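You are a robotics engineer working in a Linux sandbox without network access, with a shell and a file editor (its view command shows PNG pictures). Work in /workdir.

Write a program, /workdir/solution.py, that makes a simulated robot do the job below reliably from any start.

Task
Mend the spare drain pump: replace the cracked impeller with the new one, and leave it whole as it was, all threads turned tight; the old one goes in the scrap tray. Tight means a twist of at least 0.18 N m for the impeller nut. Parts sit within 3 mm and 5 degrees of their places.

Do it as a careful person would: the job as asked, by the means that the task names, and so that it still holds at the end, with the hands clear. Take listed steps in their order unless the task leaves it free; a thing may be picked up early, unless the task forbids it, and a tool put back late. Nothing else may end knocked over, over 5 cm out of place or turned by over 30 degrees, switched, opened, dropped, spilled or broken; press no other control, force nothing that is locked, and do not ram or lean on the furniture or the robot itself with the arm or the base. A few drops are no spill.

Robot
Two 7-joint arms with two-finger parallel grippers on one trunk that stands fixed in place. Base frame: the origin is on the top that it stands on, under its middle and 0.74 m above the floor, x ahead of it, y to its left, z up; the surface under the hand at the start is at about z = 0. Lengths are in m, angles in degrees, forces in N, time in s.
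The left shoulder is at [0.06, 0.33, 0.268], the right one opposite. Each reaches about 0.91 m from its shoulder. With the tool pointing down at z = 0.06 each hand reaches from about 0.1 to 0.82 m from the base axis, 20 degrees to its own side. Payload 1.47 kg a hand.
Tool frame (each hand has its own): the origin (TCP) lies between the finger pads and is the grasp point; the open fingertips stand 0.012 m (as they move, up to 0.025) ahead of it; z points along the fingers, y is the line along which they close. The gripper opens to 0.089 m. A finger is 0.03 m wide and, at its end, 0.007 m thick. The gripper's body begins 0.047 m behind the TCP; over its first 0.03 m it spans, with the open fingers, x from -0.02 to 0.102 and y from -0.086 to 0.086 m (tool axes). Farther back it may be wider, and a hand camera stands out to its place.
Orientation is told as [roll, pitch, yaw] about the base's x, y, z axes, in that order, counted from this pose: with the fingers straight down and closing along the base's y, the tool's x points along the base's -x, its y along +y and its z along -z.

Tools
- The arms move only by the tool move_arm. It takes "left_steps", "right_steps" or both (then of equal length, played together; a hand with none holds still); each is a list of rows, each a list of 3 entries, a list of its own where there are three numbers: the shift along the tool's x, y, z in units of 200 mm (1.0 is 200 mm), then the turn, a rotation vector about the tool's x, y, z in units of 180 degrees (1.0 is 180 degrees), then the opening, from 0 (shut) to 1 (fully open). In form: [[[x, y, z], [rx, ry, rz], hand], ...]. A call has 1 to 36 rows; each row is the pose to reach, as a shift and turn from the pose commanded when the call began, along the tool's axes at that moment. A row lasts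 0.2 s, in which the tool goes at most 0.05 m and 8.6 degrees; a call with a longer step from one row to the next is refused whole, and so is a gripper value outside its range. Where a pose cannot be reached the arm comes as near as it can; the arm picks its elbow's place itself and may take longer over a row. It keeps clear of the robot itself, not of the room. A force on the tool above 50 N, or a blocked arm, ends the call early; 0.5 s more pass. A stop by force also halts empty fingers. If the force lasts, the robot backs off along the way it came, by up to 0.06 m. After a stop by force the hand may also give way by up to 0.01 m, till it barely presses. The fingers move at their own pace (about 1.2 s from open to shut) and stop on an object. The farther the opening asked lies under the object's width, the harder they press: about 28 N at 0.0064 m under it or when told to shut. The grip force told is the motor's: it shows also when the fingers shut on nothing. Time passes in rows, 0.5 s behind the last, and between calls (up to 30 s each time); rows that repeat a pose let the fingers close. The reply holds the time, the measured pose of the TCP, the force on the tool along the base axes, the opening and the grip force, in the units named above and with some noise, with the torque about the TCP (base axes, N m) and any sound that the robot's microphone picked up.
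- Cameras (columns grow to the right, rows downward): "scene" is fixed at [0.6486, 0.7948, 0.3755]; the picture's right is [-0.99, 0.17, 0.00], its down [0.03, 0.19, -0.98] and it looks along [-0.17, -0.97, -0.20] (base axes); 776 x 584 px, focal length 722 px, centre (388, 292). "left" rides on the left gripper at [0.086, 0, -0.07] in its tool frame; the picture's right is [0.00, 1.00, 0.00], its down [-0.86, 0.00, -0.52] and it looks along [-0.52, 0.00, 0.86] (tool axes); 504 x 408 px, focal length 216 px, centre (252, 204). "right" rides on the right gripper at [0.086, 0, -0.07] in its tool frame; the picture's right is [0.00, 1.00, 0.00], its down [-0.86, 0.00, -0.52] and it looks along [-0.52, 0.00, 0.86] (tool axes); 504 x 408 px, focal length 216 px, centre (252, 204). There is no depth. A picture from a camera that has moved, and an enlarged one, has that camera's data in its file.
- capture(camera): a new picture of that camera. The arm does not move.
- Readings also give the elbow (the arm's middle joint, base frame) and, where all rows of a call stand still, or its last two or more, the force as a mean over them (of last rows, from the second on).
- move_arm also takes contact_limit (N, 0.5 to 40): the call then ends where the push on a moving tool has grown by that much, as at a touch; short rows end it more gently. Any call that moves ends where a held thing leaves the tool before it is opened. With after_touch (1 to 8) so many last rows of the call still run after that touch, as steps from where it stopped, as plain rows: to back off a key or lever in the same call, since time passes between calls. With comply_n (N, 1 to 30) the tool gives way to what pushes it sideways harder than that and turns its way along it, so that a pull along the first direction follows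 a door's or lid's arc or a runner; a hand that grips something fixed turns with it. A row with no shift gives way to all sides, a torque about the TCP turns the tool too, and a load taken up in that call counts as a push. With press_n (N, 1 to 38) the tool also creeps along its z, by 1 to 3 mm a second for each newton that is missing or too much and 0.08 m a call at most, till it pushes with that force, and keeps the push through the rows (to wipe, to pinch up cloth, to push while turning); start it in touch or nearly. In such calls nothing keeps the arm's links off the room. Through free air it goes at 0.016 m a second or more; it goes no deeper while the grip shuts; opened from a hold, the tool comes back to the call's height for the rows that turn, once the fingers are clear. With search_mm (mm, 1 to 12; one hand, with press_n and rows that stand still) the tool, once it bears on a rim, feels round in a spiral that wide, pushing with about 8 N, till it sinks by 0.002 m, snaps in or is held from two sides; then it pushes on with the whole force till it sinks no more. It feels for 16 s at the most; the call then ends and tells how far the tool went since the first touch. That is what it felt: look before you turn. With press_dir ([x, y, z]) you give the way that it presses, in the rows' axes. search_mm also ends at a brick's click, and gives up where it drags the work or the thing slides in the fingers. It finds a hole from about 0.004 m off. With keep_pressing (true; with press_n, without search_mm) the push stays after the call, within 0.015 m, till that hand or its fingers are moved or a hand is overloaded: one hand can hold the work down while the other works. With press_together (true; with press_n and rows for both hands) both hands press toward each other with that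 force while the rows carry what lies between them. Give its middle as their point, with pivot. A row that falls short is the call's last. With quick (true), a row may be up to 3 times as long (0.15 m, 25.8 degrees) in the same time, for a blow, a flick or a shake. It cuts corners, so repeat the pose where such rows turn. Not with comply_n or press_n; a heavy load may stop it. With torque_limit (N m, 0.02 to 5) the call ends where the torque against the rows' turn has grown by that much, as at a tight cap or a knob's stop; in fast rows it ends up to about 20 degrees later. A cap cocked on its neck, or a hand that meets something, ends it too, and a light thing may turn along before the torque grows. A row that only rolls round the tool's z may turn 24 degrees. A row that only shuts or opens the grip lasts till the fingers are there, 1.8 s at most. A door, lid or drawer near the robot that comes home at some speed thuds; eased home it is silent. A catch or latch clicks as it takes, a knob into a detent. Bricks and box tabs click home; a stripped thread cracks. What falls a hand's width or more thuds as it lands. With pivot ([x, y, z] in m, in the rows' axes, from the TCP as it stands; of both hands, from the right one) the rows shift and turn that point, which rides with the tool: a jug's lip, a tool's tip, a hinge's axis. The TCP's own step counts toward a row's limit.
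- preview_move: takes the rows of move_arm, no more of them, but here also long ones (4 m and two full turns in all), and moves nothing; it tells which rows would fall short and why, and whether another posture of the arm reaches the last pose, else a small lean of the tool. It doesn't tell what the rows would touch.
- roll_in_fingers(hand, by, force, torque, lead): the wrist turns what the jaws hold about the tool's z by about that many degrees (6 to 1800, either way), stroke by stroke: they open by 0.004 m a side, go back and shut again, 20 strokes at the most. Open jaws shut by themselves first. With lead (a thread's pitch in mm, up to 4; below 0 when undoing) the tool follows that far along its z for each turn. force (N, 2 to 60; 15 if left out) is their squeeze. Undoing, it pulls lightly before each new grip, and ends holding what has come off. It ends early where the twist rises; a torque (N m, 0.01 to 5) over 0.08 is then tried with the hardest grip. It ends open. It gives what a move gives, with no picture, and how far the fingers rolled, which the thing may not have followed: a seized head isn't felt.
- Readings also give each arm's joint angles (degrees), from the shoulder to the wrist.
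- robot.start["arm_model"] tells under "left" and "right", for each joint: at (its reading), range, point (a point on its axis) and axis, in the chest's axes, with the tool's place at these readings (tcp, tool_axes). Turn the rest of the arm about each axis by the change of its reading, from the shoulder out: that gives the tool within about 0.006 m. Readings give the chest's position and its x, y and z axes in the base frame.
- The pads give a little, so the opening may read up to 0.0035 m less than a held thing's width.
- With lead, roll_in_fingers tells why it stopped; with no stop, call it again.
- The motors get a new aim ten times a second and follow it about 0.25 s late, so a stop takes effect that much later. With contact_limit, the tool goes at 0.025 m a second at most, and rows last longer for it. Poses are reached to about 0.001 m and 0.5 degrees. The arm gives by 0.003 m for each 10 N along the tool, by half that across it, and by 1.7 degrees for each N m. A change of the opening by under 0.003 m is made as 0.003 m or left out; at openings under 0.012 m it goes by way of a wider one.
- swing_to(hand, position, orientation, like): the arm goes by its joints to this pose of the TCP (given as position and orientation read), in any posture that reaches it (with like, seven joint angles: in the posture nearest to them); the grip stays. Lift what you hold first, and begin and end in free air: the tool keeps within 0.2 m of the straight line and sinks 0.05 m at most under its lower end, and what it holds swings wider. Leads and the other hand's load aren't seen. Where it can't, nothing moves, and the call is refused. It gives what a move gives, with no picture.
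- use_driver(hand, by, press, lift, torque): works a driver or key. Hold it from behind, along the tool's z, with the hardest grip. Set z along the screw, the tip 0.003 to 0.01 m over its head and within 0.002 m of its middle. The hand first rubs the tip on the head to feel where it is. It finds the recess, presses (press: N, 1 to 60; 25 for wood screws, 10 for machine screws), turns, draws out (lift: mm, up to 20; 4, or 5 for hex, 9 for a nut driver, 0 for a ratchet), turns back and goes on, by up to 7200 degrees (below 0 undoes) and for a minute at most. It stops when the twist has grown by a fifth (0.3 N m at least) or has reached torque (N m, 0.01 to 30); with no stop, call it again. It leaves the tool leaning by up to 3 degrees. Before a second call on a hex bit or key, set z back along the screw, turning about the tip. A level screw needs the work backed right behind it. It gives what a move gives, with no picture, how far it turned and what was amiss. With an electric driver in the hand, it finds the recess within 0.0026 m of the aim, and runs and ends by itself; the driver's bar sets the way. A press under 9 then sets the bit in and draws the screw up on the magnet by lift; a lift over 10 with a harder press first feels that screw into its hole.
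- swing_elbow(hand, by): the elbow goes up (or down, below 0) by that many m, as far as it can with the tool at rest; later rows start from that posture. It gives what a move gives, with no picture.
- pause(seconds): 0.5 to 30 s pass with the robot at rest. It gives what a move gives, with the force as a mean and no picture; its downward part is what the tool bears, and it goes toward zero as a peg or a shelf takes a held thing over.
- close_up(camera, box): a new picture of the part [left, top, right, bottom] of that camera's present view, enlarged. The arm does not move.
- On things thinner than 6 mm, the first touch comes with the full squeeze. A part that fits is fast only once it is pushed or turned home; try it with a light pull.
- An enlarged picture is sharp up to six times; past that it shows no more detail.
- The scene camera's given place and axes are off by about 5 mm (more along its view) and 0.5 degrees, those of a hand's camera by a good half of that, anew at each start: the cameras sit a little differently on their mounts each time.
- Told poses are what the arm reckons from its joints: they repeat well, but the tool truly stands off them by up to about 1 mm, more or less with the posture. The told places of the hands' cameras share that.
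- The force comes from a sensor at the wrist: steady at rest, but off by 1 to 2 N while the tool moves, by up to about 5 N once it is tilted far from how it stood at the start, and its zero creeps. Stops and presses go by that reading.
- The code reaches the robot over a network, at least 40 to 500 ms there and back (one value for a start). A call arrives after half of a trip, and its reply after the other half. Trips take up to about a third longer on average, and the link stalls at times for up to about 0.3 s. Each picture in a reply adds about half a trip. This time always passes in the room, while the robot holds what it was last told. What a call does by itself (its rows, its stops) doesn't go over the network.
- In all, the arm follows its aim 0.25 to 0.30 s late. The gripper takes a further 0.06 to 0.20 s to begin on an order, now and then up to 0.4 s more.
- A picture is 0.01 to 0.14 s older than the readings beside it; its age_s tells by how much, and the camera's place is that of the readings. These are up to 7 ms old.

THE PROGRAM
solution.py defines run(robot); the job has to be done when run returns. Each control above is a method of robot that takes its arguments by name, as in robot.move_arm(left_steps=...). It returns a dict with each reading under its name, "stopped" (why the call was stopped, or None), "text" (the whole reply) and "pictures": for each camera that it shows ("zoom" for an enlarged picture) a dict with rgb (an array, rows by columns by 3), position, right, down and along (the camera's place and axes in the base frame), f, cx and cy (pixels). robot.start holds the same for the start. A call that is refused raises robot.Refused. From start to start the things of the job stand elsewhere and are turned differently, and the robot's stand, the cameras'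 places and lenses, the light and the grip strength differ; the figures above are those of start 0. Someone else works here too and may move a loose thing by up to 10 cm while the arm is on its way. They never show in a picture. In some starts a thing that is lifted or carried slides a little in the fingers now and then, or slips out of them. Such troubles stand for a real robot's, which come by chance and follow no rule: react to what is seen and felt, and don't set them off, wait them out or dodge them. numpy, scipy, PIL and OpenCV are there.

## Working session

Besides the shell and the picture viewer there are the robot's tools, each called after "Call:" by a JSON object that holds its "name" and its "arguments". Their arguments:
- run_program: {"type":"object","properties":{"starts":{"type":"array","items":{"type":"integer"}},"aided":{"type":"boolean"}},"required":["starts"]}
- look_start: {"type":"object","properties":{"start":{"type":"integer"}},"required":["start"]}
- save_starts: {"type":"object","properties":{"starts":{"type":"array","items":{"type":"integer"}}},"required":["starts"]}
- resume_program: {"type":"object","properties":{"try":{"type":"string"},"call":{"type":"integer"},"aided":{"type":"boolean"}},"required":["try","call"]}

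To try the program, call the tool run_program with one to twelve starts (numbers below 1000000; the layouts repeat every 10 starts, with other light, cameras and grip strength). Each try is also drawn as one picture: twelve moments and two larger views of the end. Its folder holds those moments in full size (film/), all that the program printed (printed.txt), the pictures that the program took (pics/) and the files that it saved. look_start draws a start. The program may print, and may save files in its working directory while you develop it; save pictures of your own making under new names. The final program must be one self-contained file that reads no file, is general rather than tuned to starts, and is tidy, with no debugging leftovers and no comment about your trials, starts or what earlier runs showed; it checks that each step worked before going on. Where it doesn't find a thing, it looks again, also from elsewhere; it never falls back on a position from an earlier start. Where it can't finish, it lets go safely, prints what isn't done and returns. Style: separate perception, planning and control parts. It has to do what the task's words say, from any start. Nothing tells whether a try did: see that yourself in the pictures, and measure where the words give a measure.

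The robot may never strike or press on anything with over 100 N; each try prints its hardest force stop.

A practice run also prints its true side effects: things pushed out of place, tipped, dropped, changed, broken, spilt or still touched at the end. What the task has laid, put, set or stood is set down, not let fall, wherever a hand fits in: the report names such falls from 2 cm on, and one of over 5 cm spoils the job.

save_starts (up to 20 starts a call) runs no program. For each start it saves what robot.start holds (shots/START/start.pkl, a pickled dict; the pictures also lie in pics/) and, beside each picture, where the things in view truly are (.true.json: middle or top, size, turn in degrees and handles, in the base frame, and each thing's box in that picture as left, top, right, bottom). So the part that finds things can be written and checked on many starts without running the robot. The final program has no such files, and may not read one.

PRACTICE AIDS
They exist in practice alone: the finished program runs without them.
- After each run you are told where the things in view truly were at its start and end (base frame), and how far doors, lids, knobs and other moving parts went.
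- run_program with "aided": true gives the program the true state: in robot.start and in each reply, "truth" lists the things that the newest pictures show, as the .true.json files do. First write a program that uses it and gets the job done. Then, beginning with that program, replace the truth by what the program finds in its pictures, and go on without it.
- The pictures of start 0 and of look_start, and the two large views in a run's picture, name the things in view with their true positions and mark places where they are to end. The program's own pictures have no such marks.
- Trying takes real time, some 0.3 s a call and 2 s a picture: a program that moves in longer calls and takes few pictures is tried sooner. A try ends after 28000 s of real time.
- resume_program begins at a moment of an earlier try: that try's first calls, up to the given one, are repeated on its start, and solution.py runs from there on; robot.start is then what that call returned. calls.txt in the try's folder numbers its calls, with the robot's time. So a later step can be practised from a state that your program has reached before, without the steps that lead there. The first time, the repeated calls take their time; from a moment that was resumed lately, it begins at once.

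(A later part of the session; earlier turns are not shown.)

```bash
cd /workdir; ls; cat build.sh; cat tort.sh; md5sum solution.py keep/*.py; wc -l src/*.py; ls runs | tail -5
```

```text
acc.pkl
benches.pkl
build.sh
cal.py
chk.py
chk41.py
cols.pkl
data.py
dev_drop.py
dev_eyes.py
dev_log.py
dev_play.py
dev_t.py
dev_torture.py
dev_truth.py
e1.py
e2.py
e3.py
ed.py
exp.py
exp_tail.py
keep
kin.py
kin0.py
last.sh
lg.py
lib0.py
margins.py
mock.py
mounts.pkl
o0.txt
o1.txt
o10.txt
o12.txt
pics
pv.py
runs
sheet.py
shots
slips.py
solution.py
src
start0
states.pkl
t1.py
t10.py
t11.py
t12.py
t13.py
t14.py
t15.py
t16.py
t17.py
t18.py
t19.py
t2.py
t20.py
t21.py
t22.py
t23.py
t24.py
t25.py
t26.py
t27.py
t28.py
t29.py
t3.py
t30.py
t31.py
t32.py
t33.py
t34.py
t35.py
t36.py
t4.py
t40.py
t41.py
t42.py
t43.py
t44.py
t45.py
t46.py
t47.py
t48.py
t49.py
t5.py
t50.py
t51.py
t52.py
t53.py
t6.py
t7.py
t8.py
t9.py
tort.sh
util.py
#!/bin/bash
# build.sh log|final [extra dev file]
cd /workdir
S="src/a_common.py src/b1_core.py src/b2_eyes.py src/c_planning.py src/d_control.py src/e_job.py"
case $1 in
log) cat $S dev_log.py dev_eyes.py $2 > solution.py;;
final) cat $S > solution.py;;
esac
python3 -m pyflakes solution.py 2>/dev/null; python3 -c "import solution"; wc -l solution.py
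#!/bin/bash
# tort.sh 'lambda rng: {...}'
cd /workdir; python3 - "$1" <<'PY'
import sys; open('/workdir/dev_t.py','w').write(open('/workdir/dev_torture.py').read().replace('_DROPS_',sys.argv[1]))
PY
./build.sh log dev_t.py
5750379b141ce2a02eeae3a72d79ad7f  solution.py
98a6e2c83f9e4991b7473fa01d0d41de  keep/solution_final.py
2bed4ccfdc6de04857a3c371ecb30020  keep/solution_final2.py
9474c7b65bf1f5396f8c8410620bdb06  keep/solution_v1_log.py
  226 src/a_common.py
  264 src/b1_core.py
  366 src/b2_eyes.py
  286 src/c_planning.py
  210 src/d_control.py
  569 src/e_job.py
 1921 total
062_start197
062_start198
063_start174
064_start171
064_start184
```

```bash
cd /workdir; diff -r keep/src_final2 src -x __pycache__
```

```text
diff -r -x __pycache__ keep/src_final2/c_planning.py src/c_planning.py
232a233,237
>     def crowding(self, part, place):
>         """The larger parts that stand on the top so near to a part that they may keep the hand from it."""
>         return [other.upright for other, at in self.bench.places.items() if at[2] < 0.002 and other.radius > part.radius
>                 and np.linalg.norm(at[:3] - place[:3]) < other.radius + part.radius + 0.06]
> 
241c246,248
<         """Poses that stand a held part on the bare top, the likeliest first: near, clear, and where it can be taken squarely again."""
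---
>         """Poses that stand a held part on the bare top, the likeliest first.
> 
>         They are near, clear, don't stretch the arm so far that its elbow sinks, and let the part be taken squarely again."""
254c261,263
<         costs = 0.7 * to_start + 0.3 * to_pump + 2 * np.maximum(0.4 - to_helper, 0) + 2 * cramped \
---
>         wrists = poses[..., :2] + 0.3 * np.sin(np.radians(hold.lean)) * np.moveaxis(heading(poses[..., 3]), 0, -1)
>         stretched = np.maximum(np.linalg.norm(wrists - self.shoulder, axis=2) - 0.6, 0)
>         costs = 0.7 * to_start + 0.3 * to_pump + 2 * np.maximum(0.4 - to_helper, 0) + 2 * cramped + 4 * stretched \
diff -r -x __pycache__ keep/src_final2/e_job.py src/e_job.py
156a157,158
>                 for other in self.planner.crowding(way, place):
>                     self.attempt(partial(self.move_away, other, place))
246a249,250
>         if self.hold and self.hold.part.upright is not part:
>             self.set_aside()
266a271,276
> 
>     def move_away(self, part, point):
>         """Stand a loose part farther off from a point."""
>         self.take(part)
>         here = self.hold.place_at(self.arm.pose)[:2]
>         self.set_down(self.planner.spots(self.hold, here + 0.2 * heading(bearing(here - point[:2]))))
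```

```bash
cd /workdir; cat src/a_common.py src/c_planning.py
```

```text
"""Replace the cracked impeller of the spare drain pump.

The strainer, the inlet plate and the nut are taken off and set aside, the old impeller goes into
the scrap tray, and the pump is built up again round the new one.

Lengths are in m and angles in degrees. A hand's pose is (x, y, z, yaw, lean): fingers down, turned
by yaw about the vertical and leant about the line along which they close. A thing's place is
(x, y, z, yaw): the middle of its underside and the way that it faces. If it leans, its tilts about
the base's x and y follow.
"""
from contextlib import suppress
from dataclasses import dataclass, field
from functools import lru_cache, partial
from itertools import islice, product

import cv2
import numpy as np
from scipy.ndimage import uniform_filter1d
from scipy.spatial.transform import Rotation


# ======================================================================================
# Geometry, and the things of the job
# ======================================================================================

UP = np.array([0.0, 0.0, 1.0])
FINGERS_DOWN = np.diag([-1.0, 1.0, -1.0])
FULL_OPENING = 0.0887


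class Trouble(Exception):
    """A step did not work."""


def wrap(angle, period=360.0):
    return (angle + period / 2) % period - period / 2


def heading(angle):
    return np.array([np.cos(np.radians(angle)), np.sin(np.radians(angle))])


def bearing(vector):
    return float(np.degrees(np.arctan2(vector[1], vector[0])))


def turn(axis, angle):
    return Rotation.from_euler(axis, angle, degrees=True).as_matrix()


def is_within(points, place, size, margin=0.0):
    """Whether points lie over the footprint of a box, grown by the margin."""
    inside = (points[..., :2] - place[:2]) @ turn("z", place[3])[:2, :2]
    return np.all(np.abs(inside) < np.array(size[:2]) / 2 + margin, axis=-1)


def stance(place):
    """The axes of a thing at a place."""
    tilt = np.radians([*place[4:6], 0.0]) if len(place) > 4 else np.zeros(3)
    return Rotation.from_rotvec(tilt).as_matrix() @ turn("z", place[3])


def tilt_of(place):
    return float(np.linalg.norm(place[4:]))


def lean_against(place, axes):
    """By how much a hand with these axes leans against a thing, about its closing line."""
    upward = axes.T @ stance(place)[:, 2]
    return float(np.degrees(np.arctan2(upward[0], -upward[2])))


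def tool_axes(pose, roll=0.0):
    return turn("z", pose[3]) @ FINGERS_DOWN @ turn("y", pose[4]) @ turn("z", roll)


def moved(pose, x=0.0, y=0.0, z=0.0, yaw=0.0):
    return np.asarray(pose) + [x, y, z, yaw, 0.0]


def backed(pose, distance):
    """The pose drawn back along the fingers."""
    return moved(pose, *(-distance * tool_axes(pose)[:, 2]))


def tip_reach(opening):
    """How far the fingertips stand ahead of the TCP: their links swing them out as they close."""
    link = 0.055
    return 0.0247 - link + np.sqrt(link ** 2 - ((opening - 0.018) / 2) ** 2)


@dataclass(frozen=True)
class Part:
    """A part, standing in one of the ways that it can."""
    name: str
    radius: float
    height: float
    width: float            # of what it is held by
    boss: float             # the fingertips stay this high over its underside
    aside: float = 0.0      # it is held this far from its axis
    seat: float = 0.0       # height of its underside in the pump
    rim: float = 0.0        # thickness of its edge
    period: float = 360.0   # it fits again after this much of a turn
    fallen: "Part" = None   # if it stands wrongly: the same part, upright

    @property
    def upright(self):
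        return self.fallen or self

    @property
    def ways(self):
        return [self, *(way for way in FALLEN if way.fallen is self)]

    @property
    def opening(self):
        return min(self.width + (0.012 if self.aside and self.width > 0.02 else 0.022), FULL_OPENING)

    def is_held_at(self, opening):
        return (0.35 * self.width if self.fallen else self.width - 0.004) < opening < self.width + 0.004


STRAINER = Part("strainer", 0.0705, 0.048, 0.038, 0.0345, seat=0.144, rim=0.031)
PLATE = Part("inlet plate", 0.058, 0.025, 0.044, 0.009, seat=0.142, rim=0.005)
NUT = Part("impeller nut", 0.013, 0.015, 0.026, 0.0035, seat=0.149)
OLD_IMPELLER = Part("cracked impeller", 0.040, 0.024, 0.026, 0.0163, seat=0.125, rim=0.015, period=180.0)
NEW_IMPELLER = Part("new impeller", 0.040, 0.024, 0.026, 0.0163, seat=0.125, rim=0.015, period=180.0)

UPTURNED_STRAINER = Part("upturned strainer", 0.0705, 0.048, 0.005, 0.028, aside=0.068, fallen=STRAINER)
UPTURNED_PLATE = Part("upturned inlet plate", 0.058, 0.025, 0.047, 0.012, aside=0.034, fallen=PLATE)
UPTURNED_NUT = Part("upturned nut", 0.013, 0.015, 0.026, 0.0015, fallen=NUT)
LYING_NUT = Part("nut on its side", 0.013, 0.026, 0.026, 0.007, fallen=NUT)     # it faces the way of its underside
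UPTURNED_OLD = Part("upturned cracked impeller", 0.040, 0.024, 0.080, 0.011, period=180.0, fallen=OLD_IMPELLER)
UPTURNED_NEW = Part("upturned new impeller", 0.040, 0.024, 0.080, 0.011, period=180.0, fallen=NEW_IMPELLER)
FALLEN = [UPTURNED_STRAINER, UPTURNED_PLATE, UPTURNED_NUT, LYING_NUT, UPTURNED_OLD, UPTURNED_NEW]

THREAD_PITCH = 0.001
TIGHT = 0.18          # N m
VANE_TOP = 0.139
CASING_TOP = 0.151
BOARD_SIZE = (0.180, 0.200, 0.012)
OUTLET = (0.106, -125.0, 0.150)     # its top: distance and bearing from the pump's axis, and height
TRAY_SIZE = (0.130, 0.150, 0.028)
TRAY_FLOOR = 0.004
LEAFLET_SIZE = (0.193, 0.420, 0.265)


@dataclass
class Hold:
    """How a part sits in the hand."""
    part: Part
    offset: np.ndarray    # the middle of its underside, in the tool frame
    yaw: float            # its yaw less the hand's
    lean: float           # the hand's lean at which it is level

    @classmethod
    def of(cls, part, place, pose):
        axes = tool_axes(pose)
        return cls(part, axes.T @ (place[:3] - pose[:3]), place[3] - pose[3], lean_against(place, axes))

    def tipped(self):
        """For a fallen nut, the hold that stands it down so far leant that it topples towards upright; None if there is none."""
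        if self.part is UPTURNED_NUT:
            lean = self.lean + np.copysign(72.0, 20.0 - self.lean)
        elif self.part is LYING_NUT and abs(wrap(self.yaw, 180.0)) < 25:
            lean = self.lean + np.copysign(42.0, heading(self.yaw)[0])
        else:
            return None
        before, after = (tool_axes([0, 0, 0, 0, angle]).T @ UP for angle in (self.lean, lean))
        offset = self.offset + (before * self.part.height - after * LYING_NUT.height) / 2
        return Hold(LYING_NUT, offset, 180.0 * (lean < self.lean), lean) if -25 < lean < 61 else None

    def pose_for(self, place):
        pose = np.array([0.0, 0.0, 0.0, place[3] - self.yaw, self.lean])
        pose[:3] = place[:3] - tool_axes(pose) @ self.offset
        return pose

    def pose_at(self, point, yaw):
        return self.pose_for(np.append(point[:3], yaw + self.yaw))

    def is_square(self):
        """Whether it is level, and near the middle of the fingers."""
        return abs(self.lean) < 3.0 and abs(self.offset[0]) < 0.006

    def place_at(self, pose):
        return np.append(pose[:3] + tool_axes(pose) @ self.offset, pose[3] + self.yaw)


@dataclass
class Bench:
    """What is known of the workplace."""
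    pump: np.ndarray = None       # faces the way of the notch in its casing
    tray: np.ndarray = None
    leaflet: np.ndarray = None
    room: np.ndarray = None       # (x, y, distance to the nearest thing or edge) over the bare top
    places: dict = field(default_factory=dict)

    def way_of(self, part):
        """The way in which a part stands, if its place is known."""
        return next((way for way in part.ways if way in self.places), None)

    def seat(self, part):
        return np.array([*self.pump[:2], part.seat, self.pump[3]])

    def is_seated(self, part):
        place = self.places.get(part)
        return place is not None and np.linalg.norm(place[:3] - self.seat(part)[:3]) + np.radians(tilt_of(place)) * part.radius / 2 < 0.004

    def outlet(self):
        return self.pump[:2] + OUTLET[0] * heading(self.pump[3] + OUTLET[1])

    def in_pump(self, place):
        return np.linalg.norm(place[:2] - self.pump[:2]) < 0.1 and place[2] > 0.1

    def on_stud(self, place):
        return self.in_pump(place) and np.linalg.norm(place[:2] - self.pump[:2]) < 0.004

    def level_under(self, part, place):
        """The height at which a part would stand there."""
        if self.in_pump(place):
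            return VANE_TOP if part.upright is NUT and not self.on_stud(place) else part.upright.seat
        if is_within(place, self.pump, BOARD_SIZE):
            return BOARD_SIZE[2]
        return TRAY_FLOOR if is_within(place, self.tray, TRAY_SIZE) else 0.0

    def in_tray(self, place):
        return is_within(place, self.tray, TRAY_SIZE, -0.03) and place[2] < 0.02


# ======================================================================================
# Planning: obstacles, grasps, places to put things and the ways between them
# ======================================================================================

SHOULDERS = {"left": np.array([0.06, 0.33]), "right": np.array([0.06, -0.33])}
SHOULDER_HEIGHT = 0.268
HANDEDNESS = {"left": 1.0, "right": -1.0}
OTHER = {"left": "right", "right": "left"}
REACH = (0.26, 0.66)
WRIST_REACH = 0.66
HOVER = 0.06
BESIDE_HUB = 0.029     # this far from the pump's axis the fingers miss both the impeller's hub and the casing
CEILING = 0.40
PARKED = np.array([0.42, 0.55, 0.42, 65.0, 0.0])      # of the left arm: elbow out, shoulder turned from the work
PARKED_JOINTS = [85.0, -61.0, -51.0, 88.0, -56.0, 124.0, -100.0]
READY = np.array([0.44, 0.33, 0.42, 180.0, 0.0])      # of the left arm: high in front of its shoulder, elbow up
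READY_JOINTS = [0.0, -16.0, 0.0, 102.0, 0.0, 94.0, 0.0]
MEETING = np.array([0.36, 0.14, 0.39, 280.0, 0.0])    # where the left hand offers a part to the right, and its yaw there
MEETING_JOINTS = [92.0, -25.0, -64.0, 136.0, 78.0, 69.0, -34.0]
LINE_OF_SIGHT = np.array([[0.086 * share, 0.0, 0.07 - 0.14 * share, 0.012] for share in np.linspace(0.2, 0.9, 8)])


def for_side(pose, side):
    """A pose of the left hand, or its mirror image for the right."""
    return pose * [1, HANDEDNESS[side], 1, HANDEDNESS[side], 1]


def straightening(sign):
    """The left arm's poses and joints by which a wrist that has flipped to this side comes into line with the forearm."""
    return [(np.array([0.460, 0.33 + 0.135 * sign, 0.444, 180.0 + 17.0 * sign, 73.0]), [0, -40, 0, 140, 115 * sign, -18, -111 * sign]),
            (np.array([0.506, 0.33 + 0.076 * sign, 0.500, 180.0, 80.0]), [0, -40, 0, 140, 90 * sign, 0, -90 * sign])]


def box(place, size, shift=(0.0, 0.0, 0.0)):
    """A convex solid is a list of planes (outward normal, offset)."""
    axes = turn("z", place[3])
    middle = place[:3] + axes @ shift + UP * size[2] / 2
    return np.array([[*(sign * normal), sign * normal @ middle + length / 2]
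                     for normal, length in zip(axes.T, size) for sign in (1, -1)])


def column(centre, radius, low, high):
    sides = [[*heading(a), 0.0, heading(a) @ centre[:2] + radius] for a in range(0, 360, 30)]
    return np.array(sides + [[0, 0, 1, high], [0, 0, -1, -low]])


def easel(place):
    depth, _, height = LEAFLET_SIZE
    front = np.append(heading(place[3]), 0.0)
    normal = (front * height + UP * depth * 0.8) / np.hypot(height, depth * 0.8)
    return np.vstack([box(place, LEAFLET_SIZE), [*normal, normal @ (place[:3] + front * depth / 2)]])


def hand_spheres(opening):
    """The hand as spheres (x, y, z, radius) in the tool frame; the first four are the fingertips."""
    tip, half = tip_reach(opening), opening / 2
    spheres = [(x, s * (half + 0.004), tip - 0.006, 0.006) for x in (-0.008, 0.008) for s in (-1, 1)]
    for s in (-1, 1):
        spheres += [(0, s * (half + 0.006), tip - 0.022, 0.014), (0, s * (half + 0.010), tip - 0.046, 0.018),
                    (0, s * (0.035 + opening / 3), -0.066, 0.022), (0, s * 0.025, -0.090, 0.040),
                    (0, s * 0.020, -0.130, 0.042)]
    spheres += [(0, 0, -0.180, 0.046), (0, 0, -0.240, 0.050), (0.086, 0, -0.075, 0.027), (0.060, 0, -0.110, 0.025)]
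    return np.array(spheres)


def jaw_spheres(opening):
    """The room that the fingertips sweep as they close."""
    return corners((-0.008, 0.008), np.linspace(-0.5, 0.5, 9) * (opening + 0.008), (tip_reach(opening) - 0.006,), (0.006,))


def load_spheres(hold):
    part = hold.part
    axes = tool_axes([0, 0, 0, 0, hold.lean])
    radius = min(0.015, part.height / 2)
    ring = [(*((part.radius - radius) * heading(a)), radius) for a in range(0, 360, 30)] + [(0, 0, radius)]
    return np.column_stack([hold.offset + np.array(ring) @ axes, np.full(len(ring), radius)])


def between(poses, step=0.02, angle=10.0):
    """The poses, with others filled in between them."""
    filled = [poses[0]]
    for a, b in zip(poses, poses[1:]):
        count = int(np.ceil(max(np.linalg.norm(b[:3] - a[:3]) / step, np.abs(b[3:] - a[3:]).max() / angle, 1)))
        filled += [a + (b - a) * k / count for k in range(1, count + 1)]
    return filled


class Planner:
    def __init__(self, bench, side):
        self.bench = bench
        self.side = side
        self.shoulder = SHOULDERS[side]
        self.other_shoulder = SHOULDERS[OTHER[side]]

    def solids(self, without=None, with_pump=True):
        bench, origin, other = self.bench, np.zeros(4), self.other_shoulder
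        solids = [column(origin, 0.052, 0, 0.10), box(origin, (0.165, 0.07, 0.045), (-0.005, 0, 0.075)),
                  column([-0.015, 0], 0.03, 0, 0.3), column([-0.055, 0], 0.045, 0.3, 0.8),
                  column(self.shoulder, 0.075, 0, 0.7), column(other, 0.066, 0, 0.34),
                  box(np.array([*other, 0.2, 0.0]), (0.26, 0.11, 0.14))]
        if with_pump:
            solids += [box(bench.pump, BOARD_SIZE), box(bench.pump, (0.09, 0.17, 0.09)),
                       box(bench.pump, (0.04, 0.05, 0.035), (-0.07, 0.07, 0)),
                       column(bench.pump, 0.072, 0, CASING_TOP), column(bench.pump, 0.01, 0, 0.16),
                       column(bench.outlet(), 0.02, 0.09, OUTLET[2])]
        if bench.tray is not None:
            depth, length, height = TRAY_SIZE
            for s in (-0.5, 0.5):
                solids += [box(bench.tray, (0.006, length, height), (s * (depth - 0.006), 0, 0)),
                           box(bench.tray, (depth, 0.006, height), (0, s * (length - 0.006), 0))]
        if bench.leaflet is not None:
            solids.append(easel(bench.leaflet))
        for part, place in bench.places.items():
            if part != without and (with_pump or not bench.in_pump(place)):
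                tiers = [(part.radius, part.height)] if part.fallen else [(part.radius, part.boss), (part.width / 2, part.height)]
                for radius, height in tiers:
                    top, slant = place[:3] + height * stance(place)[:, 2], radius * np.sin(np.radians(tilt_of(place)))
                    solids.append(column(top, radius, place[2] - slant, top[2] + slant))
        return solids

    def gaps(self, poses, spheres, solids):
        """For each pose, the least distance from the spheres and the wrist to the solids, the top, or the end of the reach."""
        poses = np.asarray(poses)
        axes = Rotation.from_euler("z", poses[:, 3:4], degrees=True).as_matrix() @ FINGERS_DOWN \
            @ Rotation.from_euler("y", poses[:, 4:5], degrees=True).as_matrix()
        points = poses[:, None, :3] + np.einsum("pij,sj->psi", axes, spheres[:, :3])
        wrist = poses[:, :3] - 0.247 * axes[:, :, 2]
        inward = ([*self.shoulder, 0.0] - wrist) * [1, 1, 0]
        inward -= axes[:, :, 2] * (inward * axes[:, :, 2]).sum(axis=1, keepdims=True)
        wrist += 0.076 * inward / np.linalg.norm(inward, axis=1, keepdims=True)
        points = np.concatenate([points, wrist[:, None]], axis=1)
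        radii = np.append(spheres[:, 3], 0.05)
        distances = np.min([(points @ planes[:, :3].T - planes[:, 3]).max(axis=2) for planes in solids], axis=0)
        distances = np.where(radii >= 0.02, np.minimum(distances, points[..., 2]), distances)
        stretch = np.linalg.norm(wrist - [*self.shoulder, SHOULDER_HEIGHT], axis=1)
        return np.minimum((distances - radii).min(axis=1), WRIST_REACH - stretch)

    def is_in_range(self, point):
        return np.linalg.norm(point[:2] - self.shoulder) < REACH[1] + 0.08

    def easy_yaw(self, point):
        """The hand's yaw over a point at which the last joint is in the middle of its range."""
        return bearing(point[:2] - self.shoulder) + 180.0 * HANDEDNESS[self.side]

    def eased(self, pose, period=360.0):
        """The like pose whose yaw is easiest on the wrist."""
        easy = self.easy_yaw(pose)
        return moved(pose, yaw=easy + wrap(pose[3] - easy, period) - pose[3])

    def routes(self, start, goal, opening, hold=None):
        """A few clear ways to a goal: the shortest, then such as first step aside to where there is more room overhead."""
        spheres = np.vstack([hand_spheres(opening), load_spheres(hold)]) if hold else hand_spheres(opening)
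        gaps = partial(self.gaps, spheres=spheres, solids=self.solids(hold.part if hold else None))
        rise = [moved(start, z=z) for z in np.arange(0, 0.1, 0.01)]
        start = rise[int(np.argmax(gaps(rise) > 0.006))]
        yield from islice(self.arches(start, goal, gaps), 3)
        least = min(gaps([start])[0] - 0.002, 0.008)
        asides = [moved(start, *length * heading(angle), yaw=yaw)
                  for length, angle, yaw in product((0.04, 0.1), range(0, 360, 45), (0, 30, -30))]
        asides = [aside for aside in asides if gaps(between([start, aside], 0.01)).min() > least]
        for aside in sorted(asides, key=lambda pose: -gaps(between([pose, moved(pose, z=0.25)])).min())[:3]:
            yield from ([start, aside, *way] for way in islice(self.arches(aside, goal, gaps), 1))

    @staticmethod
    def arches(start, goal, gaps):
        """Ways up, across and down that are clear of things, the shortest first."""
        wanted = float(np.clip(gaps([start, goal]).min() - 0.002, 0.004, 0.025))
        across = heading(bearing(goal - start) + 90)
        floor = max(start[2], goal[2])
        options = product(np.arange(floor, max(floor, CEILING) + 0.001, 0.03), (0, 0.06, -0.06, 0.13, -0.13), (0.5, 0, 1))
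        tight = []
        for height, bend, turned in sorted(options, key=lambda o: 2 * o[0] + 1.5 * abs(o[1]) + 0.1 * abs(o[2] - 0.5)):
            middle = np.array([*(start[:2] + goal[:2]) / 2 + bend * across, height, *start[3:] + turned * (goal - start)[3:]])
            way = [moved(start, z=height - start[2]), middle, moved(goal, z=height - goal[2]), goal]
            gap = gaps(between([start] + way)).min()
            if gap >= wanted:
                yield way
            elif gap > min(wanted - 0.01, 0.004):
                tight.append((gap, way))
        yield from (way for _, way in sorted(tight, key=lambda found: -found[0]))

    @staticmethod
    def grasp(part, place, yaw, lean=0.0, shift=0.0):
        """The pose that takes a part, shifted across the fingers. Leant against it, they hold it nearer their tips' lower corner."""
        pose = np.array([*place[:3], yaw, lean])
        axes, normal = tool_axes(pose), stance(place)[:, 2]
        against = lean_against(place, axes)
        shift += np.sign(against) * np.interp(abs(against), [4, 12, 28, 50], [0, 0.006, 0.007, 0.012]) * (0.4 if part.fallen is NUT else 1)
        depth = part.boss + (0.0135 * np.sign(against) - shift) * np.sin(np.radians(against))
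        across = axes[:, 1] - normal * (axes[:, 1] @ normal)
        pose[:3] += depth * normal + part.aside * across + shift * axes[:, 0] - tip_reach(part.width) * axes[:, 2]
        return pose

    def awkwardness(self, part, place, pose):
        """How ill a grasp suits the part, and what is to be done with it."""
        axes, hold = tool_axes(pose), Hold.of(part, place, pose)
        tipped = hold.tipped()
        cost = (2 * hold.lean ** 2 + tipped.lean ** 2) / 1500 - 5 if tipped else abs(hold.lean) / 6 + 3 * (abs(hold.lean) > 3)
        cost += 15 * abs(axes[:, 1] @ stance(place)[:, 2])
        if part is PLATE:
            cost += max(abs(wrap(hold.yaw + 180)) - 60, 0) / 50
        if part is LYING_NUT:
            cost += abs(wrap(hold.yaw, 90)) / 10
        if self.bench.in_pump(place):
            cost += 100 * abs(axes[:2, 1] @ (place[:2] - self.bench.pump[:2]))
            if part.upright is NUT and not self.bench.on_stud(place):
                tips = pose[:3] + tip_reach(part.width) * axes[:, 2]
                cost += 800 * abs(np.linalg.norm(tips[:2] - self.bench.pump[:2]) - BESIDE_HUB)
        return cost

    def grasps(self, part, place):
        """Grasps that are clear of other things, the likeliest first."""
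        in_pump = self.bench.in_pump(place)
        hand, jaws, solids = hand_spheres(part.opening)[4:], jaw_spheres(part.opening), self.solids(part, not in_pump)
        easy = self.easy_yaw(place)
        leans = (0, 12, -12) if in_pump else (0, 12, -12, 20, -18, 28, -28, 38, 48)
        shifts = (0, 0.007, -0.007) if part.upright is NUT and not self.bench.on_stud(place) else (0,)
        found = []
        for lean, offset, shift in product(leans, range(-180, 181, 20), shifts):
            yaw = easy + offset + wrap(place[3] - easy, 20.0) * (part is LYING_NUT)
            pose = self.grasp(part, place, yaw, lean - lean_against(place, tool_axes([0, 0, 0, yaw, 0])) * (tilt_of(place) > 4), shift)
            hover = backed(pose, HOVER)
            way = between([pose, hover, moved(hover, z=0.12)], 0.03)
            gap = min(self.gaps(way, hand, solids).min(), self.gaps(way[:3], jaws, solids).min() + 0.006)
            if gap > 0.003:
                unseen = self.gaps([hover], LINE_OF_SIGHT, solids)[0] < 0
                cost = self.awkwardness(part, place, pose) + abs(offset) / 150 + 200 * abs(shift) + 3 * unseen
                found.append((cost - 100 * min(gap, 0.025) + 600 * max(0.008 - gap, 0), pose))
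        return [pose for _, pose in sorted(found, key=lambda item: item[0])]

    def crowding(self, part, place):
        """The larger parts that stand on the top so near to a part that they may keep the hand from it."""
        return [other.upright for other, at in self.bench.places.items() if at[2] < 0.002 and other.radius > part.radius
                and np.linalg.norm(at[:3] - place[:3]) < other.radius + part.radius + 0.06]

    def landings(self, hold, points, offsets):
        """For each turn off the easy yaw and each point: the pose that stands a held part there, and how clear the way down is."""
        poses = np.array([hold.pose_at(point, self.easy_yaw(point) + offset) for offset in offsets for point in points])
        solids, shapes = self.solids(hold.part), (hand_spheres(hold.part.opening), load_spheres(hold))
        gaps = np.min([self.gaps(poses + [0, 0, z, 0, 0], spheres, solids) for spheres in shapes for z in (0, 0.06, 0.12, 0.18)], axis=0)
        return poses.reshape(len(offsets), -1, 5), gaps.reshape(len(offsets), -1)

    def spots(self, hold, start):
        """Poses that stand a held part on the bare top, the likeliest first.

        They are near, clear, don't stretch the arm so far that its elbow sinks, and let the part be taken squarely again."""
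        part, room, offsets = hold.part, self.bench.room, np.array([0, 60, -60, 120, -120])
        distance = np.linalg.norm(room[:, :2] - self.shoulder, axis=1)
        room = room[(room[:, 2] > part.radius + 0.012) & (distance > REACH[0]) & (distance < REACH[1])]
        if not len(room):
            return []
        points = room * [1, 1, 0]
        poses, gaps = self.landings(hold, points, offsets)
        gaps = np.minimum(gaps, room[:, 2] - part.radius + 0.01)
        square = Hold.of(part.upright, np.zeros(4), self.grasp(part.upright, np.zeros(4), 0.0))
        cramped = self.landings(square, points, offsets)[1].max(axis=0) < 0.01
        to_start, to_pump, to_helper = (np.linalg.norm(room[:, :2] - xy[:2], axis=1)
                                        for xy in (start, self.bench.pump, self.other_shoulder))
        wrists = poses[..., :2] + 0.3 * np.sin(np.radians(hold.lean)) * np.moveaxis(heading(poses[..., 3]), 0, -1)
        stretched = np.maximum(np.linalg.norm(wrists - self.shoulder, axis=2) - 0.6, 0)
        costs = 0.7 * to_start + 0.3 * to_pump + 2 * np.maximum(0.4 - to_helper, 0) + 2 * cramped + 4 * stretched \
            + np.abs(offsets)[:, None] / 3000 - 12 * np.minimum(gaps, 0.04)
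        chosen = []
        for pose in poses[gaps > 0.012][np.argsort(costs[gaps > 0.012])]:
            if len(chosen) < 12 and all(np.linalg.norm(pose[:2] - other[:2]) > 0.04 for other in chosen):
                chosen.append(pose)
        return chosen

    def tray_spots(self, hold):
        """Poses that stand a held part in the middle of the scrap tray, the likeliest first."""
        middle = self.bench.tray[:3] + UP * TRAY_FLOOR
        offsets = np.arange(-150, 151, 30)
        poses = np.array([hold.pose_at(middle, self.easy_yaw(middle) + offset) for offset in offsets])
        gaps = np.min([self.gaps(poses + [0, 0, z, 0, 0], hand_spheres(hold.part.opening), self.solids(hold.part))
                       for z in (0, 0.06, 0.12, 0.18)], axis=0)
        order = np.argsort(np.abs(offsets) / 150 - 100 * np.minimum(gaps, 0.04))
        return [poses[k] for k in order if gaps[k] > 0.004]

    def lookouts(self, point):
        """High poses to look from: round a point, then all over the bench."""
        points = [(point[:2], 0.30), (self.bench.pump[:2], 0.38)] + [(np.array([0.34, y]), 0.40) for y in (0.2, -0.15)]
        spheres, solids = hand_spheres(FULL_OPENING), self.solids()
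        poses = [np.array([*xy, z, self.easy_yaw(xy) + offset, 0.0]) for xy, z in points for offset in (0, 120, -120)]
        return [pose for pose in poses if self.gaps([pose], spheres, solids)[0] > 0.02]
```

```bash
cd /workdir; sed -n 1,300p src/e_job.py
```

```text
# ======================================================================================
# Control: the job
# ======================================================================================

OTHER_LOOKOUTS = np.array([[0.30, 0.26, 0.45, 0.0, 0.0], [0.42, 0.14, 0.45, 0.0, 0.0]])
STROKE = 240.0
STUD_TOP = 0.159
THREAD_LENGTH = 0.0065
TRIES = 5


class Job:
    def __init__(self, robot):
        self.robot = robot
        self.arms = {side: Arm(robot, side) for side in SHOULDERS}
        self.bench = Bench()
        self.eyes = Eyes(self.bench)
        self.arm = self.helper = self.planner = self.hold = None
        self.lost_at = {}

    # ---- looking

    def look(self, place=None, radius=None, arm=None):
        arm = arm or self.arm
        picture = arm.picture(place, radius)
        return self.eyes.view(picture, arm.side, arm.frame(), arm.width)

    def look_at(self, part, place):
        return self.look(place[:3] + UP * part.height / 2, 1.15 * part.radius + 0.016)

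    def look_round(self, arm):
        views = [self.look(arm=arm)]
        angle = -np.copysign(90.0, arm.read("joint angles")[6])
        for _ in range(3):
            try:
                arm.roll_wrist(angle)
            except self.robot.Refused:
                break
            views.append(self.look(arm=arm))
        return views

    def survey(self):
        """Find the things, from other places too if need be; choose the arm nearer to the pump and park the other."""
        views = []
        for lookout in (None, *OTHER_LOOKOUTS):
            for side, arm in self.arms.items():
                if lookout is not None:
                    arm.go(for_side(lookout, side))
                views += self.look_round(arm)
            if self.eyes.survey(views):
                break
        else:
            raise Trouble("the pump, the tray or the new impeller is nowhere to be seen")
        self.bench.places.update({part: self.bench.seat(part) for part in (STRAINER, PLATE, NUT, OLD_IMPELLER)})
        side = min(SHOULDERS, key=lambda side: np.linalg.norm(SHOULDERS[side] - self.bench.pump[:2]))
        self.arm, self.helper, self.planner = self.arms[side], self.arms[OTHER[side]], Planner(self.bench, side)
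        self.park_helper()

    def park_helper(self):
        self.helper.swing(for_side(PARKED, self.helper.side), PARKED_JOINTS)

    def sight_pump(self, part):
        """Look at the uppermost part from all sides: that gives the pump's axis and the camera's true place."""
        place, views = self.bench.seat(part), []
        easy = self.planner.easy_yaw(place)
        for offset, height in ((135, 0.11), (45, 0.07), (-45, 0.11), (-135, 0.07)):
            self.travel([self.planner.grasp(part, place, easy + offset * HANDEDNESS[self.arm.side])], height, FULL_OPENING)
            views.append(self.look(place[:3] + UP * 0.02, 0.095))
        self.eyes.sight_pump(part, views)

    def measure(self, ways, guess):
        """(the way in which a part stands near a guess, its place), or (None, None) if it doesn't show there."""
        return best_of([self.eyes.measure(ways, self.look_at(ways[0], guess), guess)], LIKELY) or (None, None)

    def forget(self, part):
        """Take a part's place as unknown; gives where it was last thought to be."""
        self.lost_at[part] = self.bench.places.pop(self.bench.way_of(part), self.lost_at.get(part))
        return self.lost_at[part]

    def search(self, part):
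        """Look for a part: from where the hand is, from above its last place, then all over the bench."""
        last, votes = self.forget(part), []
        for count, pose in enumerate([None, *self.planner.lookouts(last)]):
            if pose is not None:
                try:
                    self.travel([pose], 0.0, FULL_OPENING)
                except Trouble:
                    continue
            for point in list(filter(self.planner.is_in_range, self.eyes.suspects(part, self.look())))[:3]:
                guess = np.append(point[:3], last[3])
                votes.append(self.eyes.measure(part.ways, self.look_at(part, guess), guess))
                found = best_of(votes, max(CERTAIN - 0.03 * count, LIKELY))
                if found:
                    self.bench.places.update([found])
                    return
        raise Trouble(f"the {part.name} is nowhere to be seen")

    def find(self, part):
        """The way in which a part stands, and where."""
        if self.bench.way_of(part) is None:
            self.search(part)
        way = self.bench.way_of(part)
        return way, self.bench.places[way]

    # ---- handling

    def way_to(self, pose, above=0.0, opening=None):
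        """A clear way to just above a pose, if the arm can follow it and go on to the pose."""
        ways = self.planner.routes(self.arm.pose, backed(pose, above), opening or self.arm.width, self.hold)
        return next((way for way in ways if self.arm.can_reach([*way, pose])), None)

    def travel(self, poses, above=HOVER, opening=None):
        """Go by a clear way to just above the first of the poses that the arm can get to; gives that pose."""
        if self.arm.is_flipped:
            self.regain_posture()
        for pose in poses[:12]:
            way = self.way_to(pose, above, opening)
            if way:
                break
        else:
            self.regain_posture()
            raise Trouble("no fitting pose is in reach")
        done = self.arm.go(way[0], *([opening] if opening and opening != self.arm.opening else []), *way[1:])
        self.check_grip()
        self.arm.raise_elbow()
        if not done:
            raise Trouble("the hand did not get through")
        self.arm.tare()
        return pose

    def regain_posture(self):
        """Go to free air in front of the shoulder, and bring the arm into its usual posture there."""
        off_easy = self.arm.pose[3] - self.planner.easy_yaw(self.arm.pose)
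        way = self.way_to(moved(for_side(READY, self.arm.side), z=-0.12, yaw=off_easy))
        if way and self.arm.go(*way):
            with suppress(self.robot.Refused):
                self.arm.unwind()
        self.check_grip()
        self.arm.raise_elbow()

    def check_grip(self):
        if self.hold and not self.arm.holds(self.hold.part):
            part = self.hold.part.upright
            self.lost_at[part], self.hold = self.hold.place_at(self.arm.pose), None
            self.arm.go(FULL_OPENING, moved(self.arm.pose, z=0.04))
            raise Trouble(f"the {part.name} slipped from the fingers")

    def approach(self, part):
        """Hover over a part and see exactly how it lies; gives the pose that takes it."""
        for count in range(TRIES):
            way, place = self.find(part)
            try:
                pose = self.travel(self.planner.grasps(way, place), opening=FULL_OPENING)
            except Trouble:
                for other in self.planner.crowding(way, place):
                    self.attempt(partial(self.move_away, other, place))
                self.forget(part)
                raise
            seen_way, seen = self.measure(part.ways if part in self.lost_at else [part], place[:4])
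            if seen is None:
                self.search(part)
                continue
            del self.bench.places[way]
            self.bench.places[seen_way] = seen
            if self.bench.is_seated(part):
                seen = self.bench.places[part] = np.append(self.bench.seat(part)[:3], seen[3])
            elif seen_way is NUT and self.bench.on_stud(seen):
                seen = self.bench.places[part] = np.append(self.bench.pump[:2], seen[2:4])
            turned = np.abs(stance(seen) - stance(place))[:, 0 if way is LYING_NUT else 2].max()
            if seen_way is way and max(np.linalg.norm(seen[:3] - place[:3]) / 0.003, turned / 0.15) < 1 + count:
                return pose + self.planner.grasp(way, seen, *pose[3:]) - self.planner.grasp(way, place, *pose[3:])
        raise Trouble(f"the {part.name} can't be made out")

    def grip(self, part, place, pose):
        """Close the fingers on a part; false if they miss it."""
        clear = self.arm.go(backed(pose, 0.04), part.opening, backed(pose, 0.024))
        if clear and not self.arm.go(pose, step=SLOW, contact_limit=5):
            clear = np.linalg.norm(self.arm.pose[:3] - pose[:3]) < 0.0045
            pose = backed(self.arm.pose, 0.003)
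            self.arm.go(pose)
        if clear and self.arm.go(0.0) and self.arm.holds(part):
            self.hold = Hold.of(part, place, pose)
        else:
            self.arm.go(part.opening, backed(self.arm.pose, HOVER))
        return self.hold is not None

    def lift(self, height=0.04):
        if self.arm.go(moved(self.arm.pose, z=0.016), step=SLOW):
            self.arm.go(backed(self.arm.pose, height - 0.016))
        self.check_grip()

    def seen_hold(self):
        """How the part sits in the fingers by now; None if that doesn't show."""
        if self.hold.part.fallen or abs(self.hold.lean) > 40:
            return None
        hold = self.eyes.in_hand(self.hold, self.look_at(self.hold.part, self.hold.place_at(self.arm.pose)))
        if hold is None:
            self.arm.feel()
            self.check_grip()
        return hold

    def inspect(self):
        """Take the hold to be as it shows; false if it doesn't show."""
        hold = self.seen_hold()
        self.hold = hold or self.hold
        return hold is not None

    def lower(self, goal, step=SLOW, beyond=0.004):
        """Go down to a pose and a little beyond, till something is felt; gives the height that is left."""
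        self.arm.go(moved(goal, z=-beyond), step=step, contact_limit=4)
        self.check_grip()
        return self.arm.pose[2] - goal[2]

    def release(self, place):
        self.arm.relax()
        part, self.hold = self.hold.part, None
        self.bench.places[part] = place
        self.arm.go(part.opening, backed(self.arm.pose, HOVER))

    def set_down(self, poses):
        """Stand the held part down by the first of the poses that is in reach and where it comes to rest."""
        for slack in (0.007, 0.007, 0.012, 0.02):
            goal = self.travel(poses)
            place = self.hold.place_at(goal)
            if self.inspect():
                goal = self.hold.pose_at(place, goal[3])
            self.arm.go(moved(goal, z=0.018))
            if -0.007 < self.lower(goal, beyond=0.01) < slack:
                return self.release(np.append(self.hold.place_at(self.arm.pose)[:2], place[2:]))
            self.lift(HOVER)
            poses = [other for other in poses if np.linalg.norm(other[:2] - goal[:2]) > 0.02]
        raise Trouble(f"there is no place for the {self.hold.part.name}")

    def spots(self, hold):
        return self.planner.spots(hold, hold.place_at(self.arm.pose)) if hold else []

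    def set_aside(self):
        """Stand the held part on the bare top; one that has fallen over is turned towards upright on the way."""
        if self.spots(self.hold.tipped()):
            self.hold = self.hold.tipped()
        elif self.hold.part.fallen not in (None, NUT) and abs(self.hold.lean) < 15:
            self.turn_over()
        self.set_down(self.spots(self.hold))

    def pick(self, part):
        """Have a part in the hand, any way up, clear of what it stood on."""
        if self.hold and self.hold.part.upright is not part:
            self.set_aside()
        if self.hold:
            return
        pose = self.approach(part)
        way, place = self.find(part)
        if not self.grip(way, place, pose):
            raise Trouble(f"the fingers missed the {way.name}")
        del self.bench.places[way]
        if way is NUT and self.bench.on_stud(place):
            self.undo_nut()
        self.lift()
        self.inspect()

    def take(self, part):
        """Have a part upright in the hand; one that has fallen over is stood upright first."""
        for _ in range(TRIES):
            self.pick(part)
            if self.hold.part is part:
                return
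            self.set_aside()
        raise Trouble(f"the {part.name} won't stand upright")

    def move_away(self, part, point):
        """Stand a loose part farther off from a point."""
        self.take(part)
        here = self.hold.place_at(self.arm.pose)[:2]
        self.set_down(self.planner.spots(self.hold, here + 0.2 * heading(bearing(here - point[:2]))))

    def remove(self, part):
        """Have a part off the pump, upright on the bare top."""
        for _ in range(TRIES):
            if not self.hold and self.find(part)[0] is part and self.bench.places[part][2] < 0.002:
                return
            self.pick(part)
            self.set_aside()
        raise Trouble(f"the {part.name} won't stand upright")

    def seating_poses(self, part, height):
        """Poses that hold the part over its seat, turned so that it fits."""
        if part is NUT:
            return [self.hold.pose_at(self.bench.seat(part)[:3] + UP * height, self.planner.easy_yaw(self.bench.pump) + STROKE / 2)]
        pose = self.planner.eased(self.hold.pose_for(self.bench.seat(part) + [0, 0, height, 0]), part.period)
        other = np.copysign(part.period, self.planner.easy_yaw(pose) - pose[3])
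        return [pose, self.hold.pose_for(self.hold.place_at(pose) + [0, 0, 0, other])]

    def bring(self, part):
        """Have a part level in the hand, just over the pump; gives the pose that seats it."""
        height = max(STUD_TOP, 0.168 * (part is STRAINER)) + 0.008 - part.seat
        for _ in range(TRIES):
            self.take(part)
            if self.hold.is_square():
```

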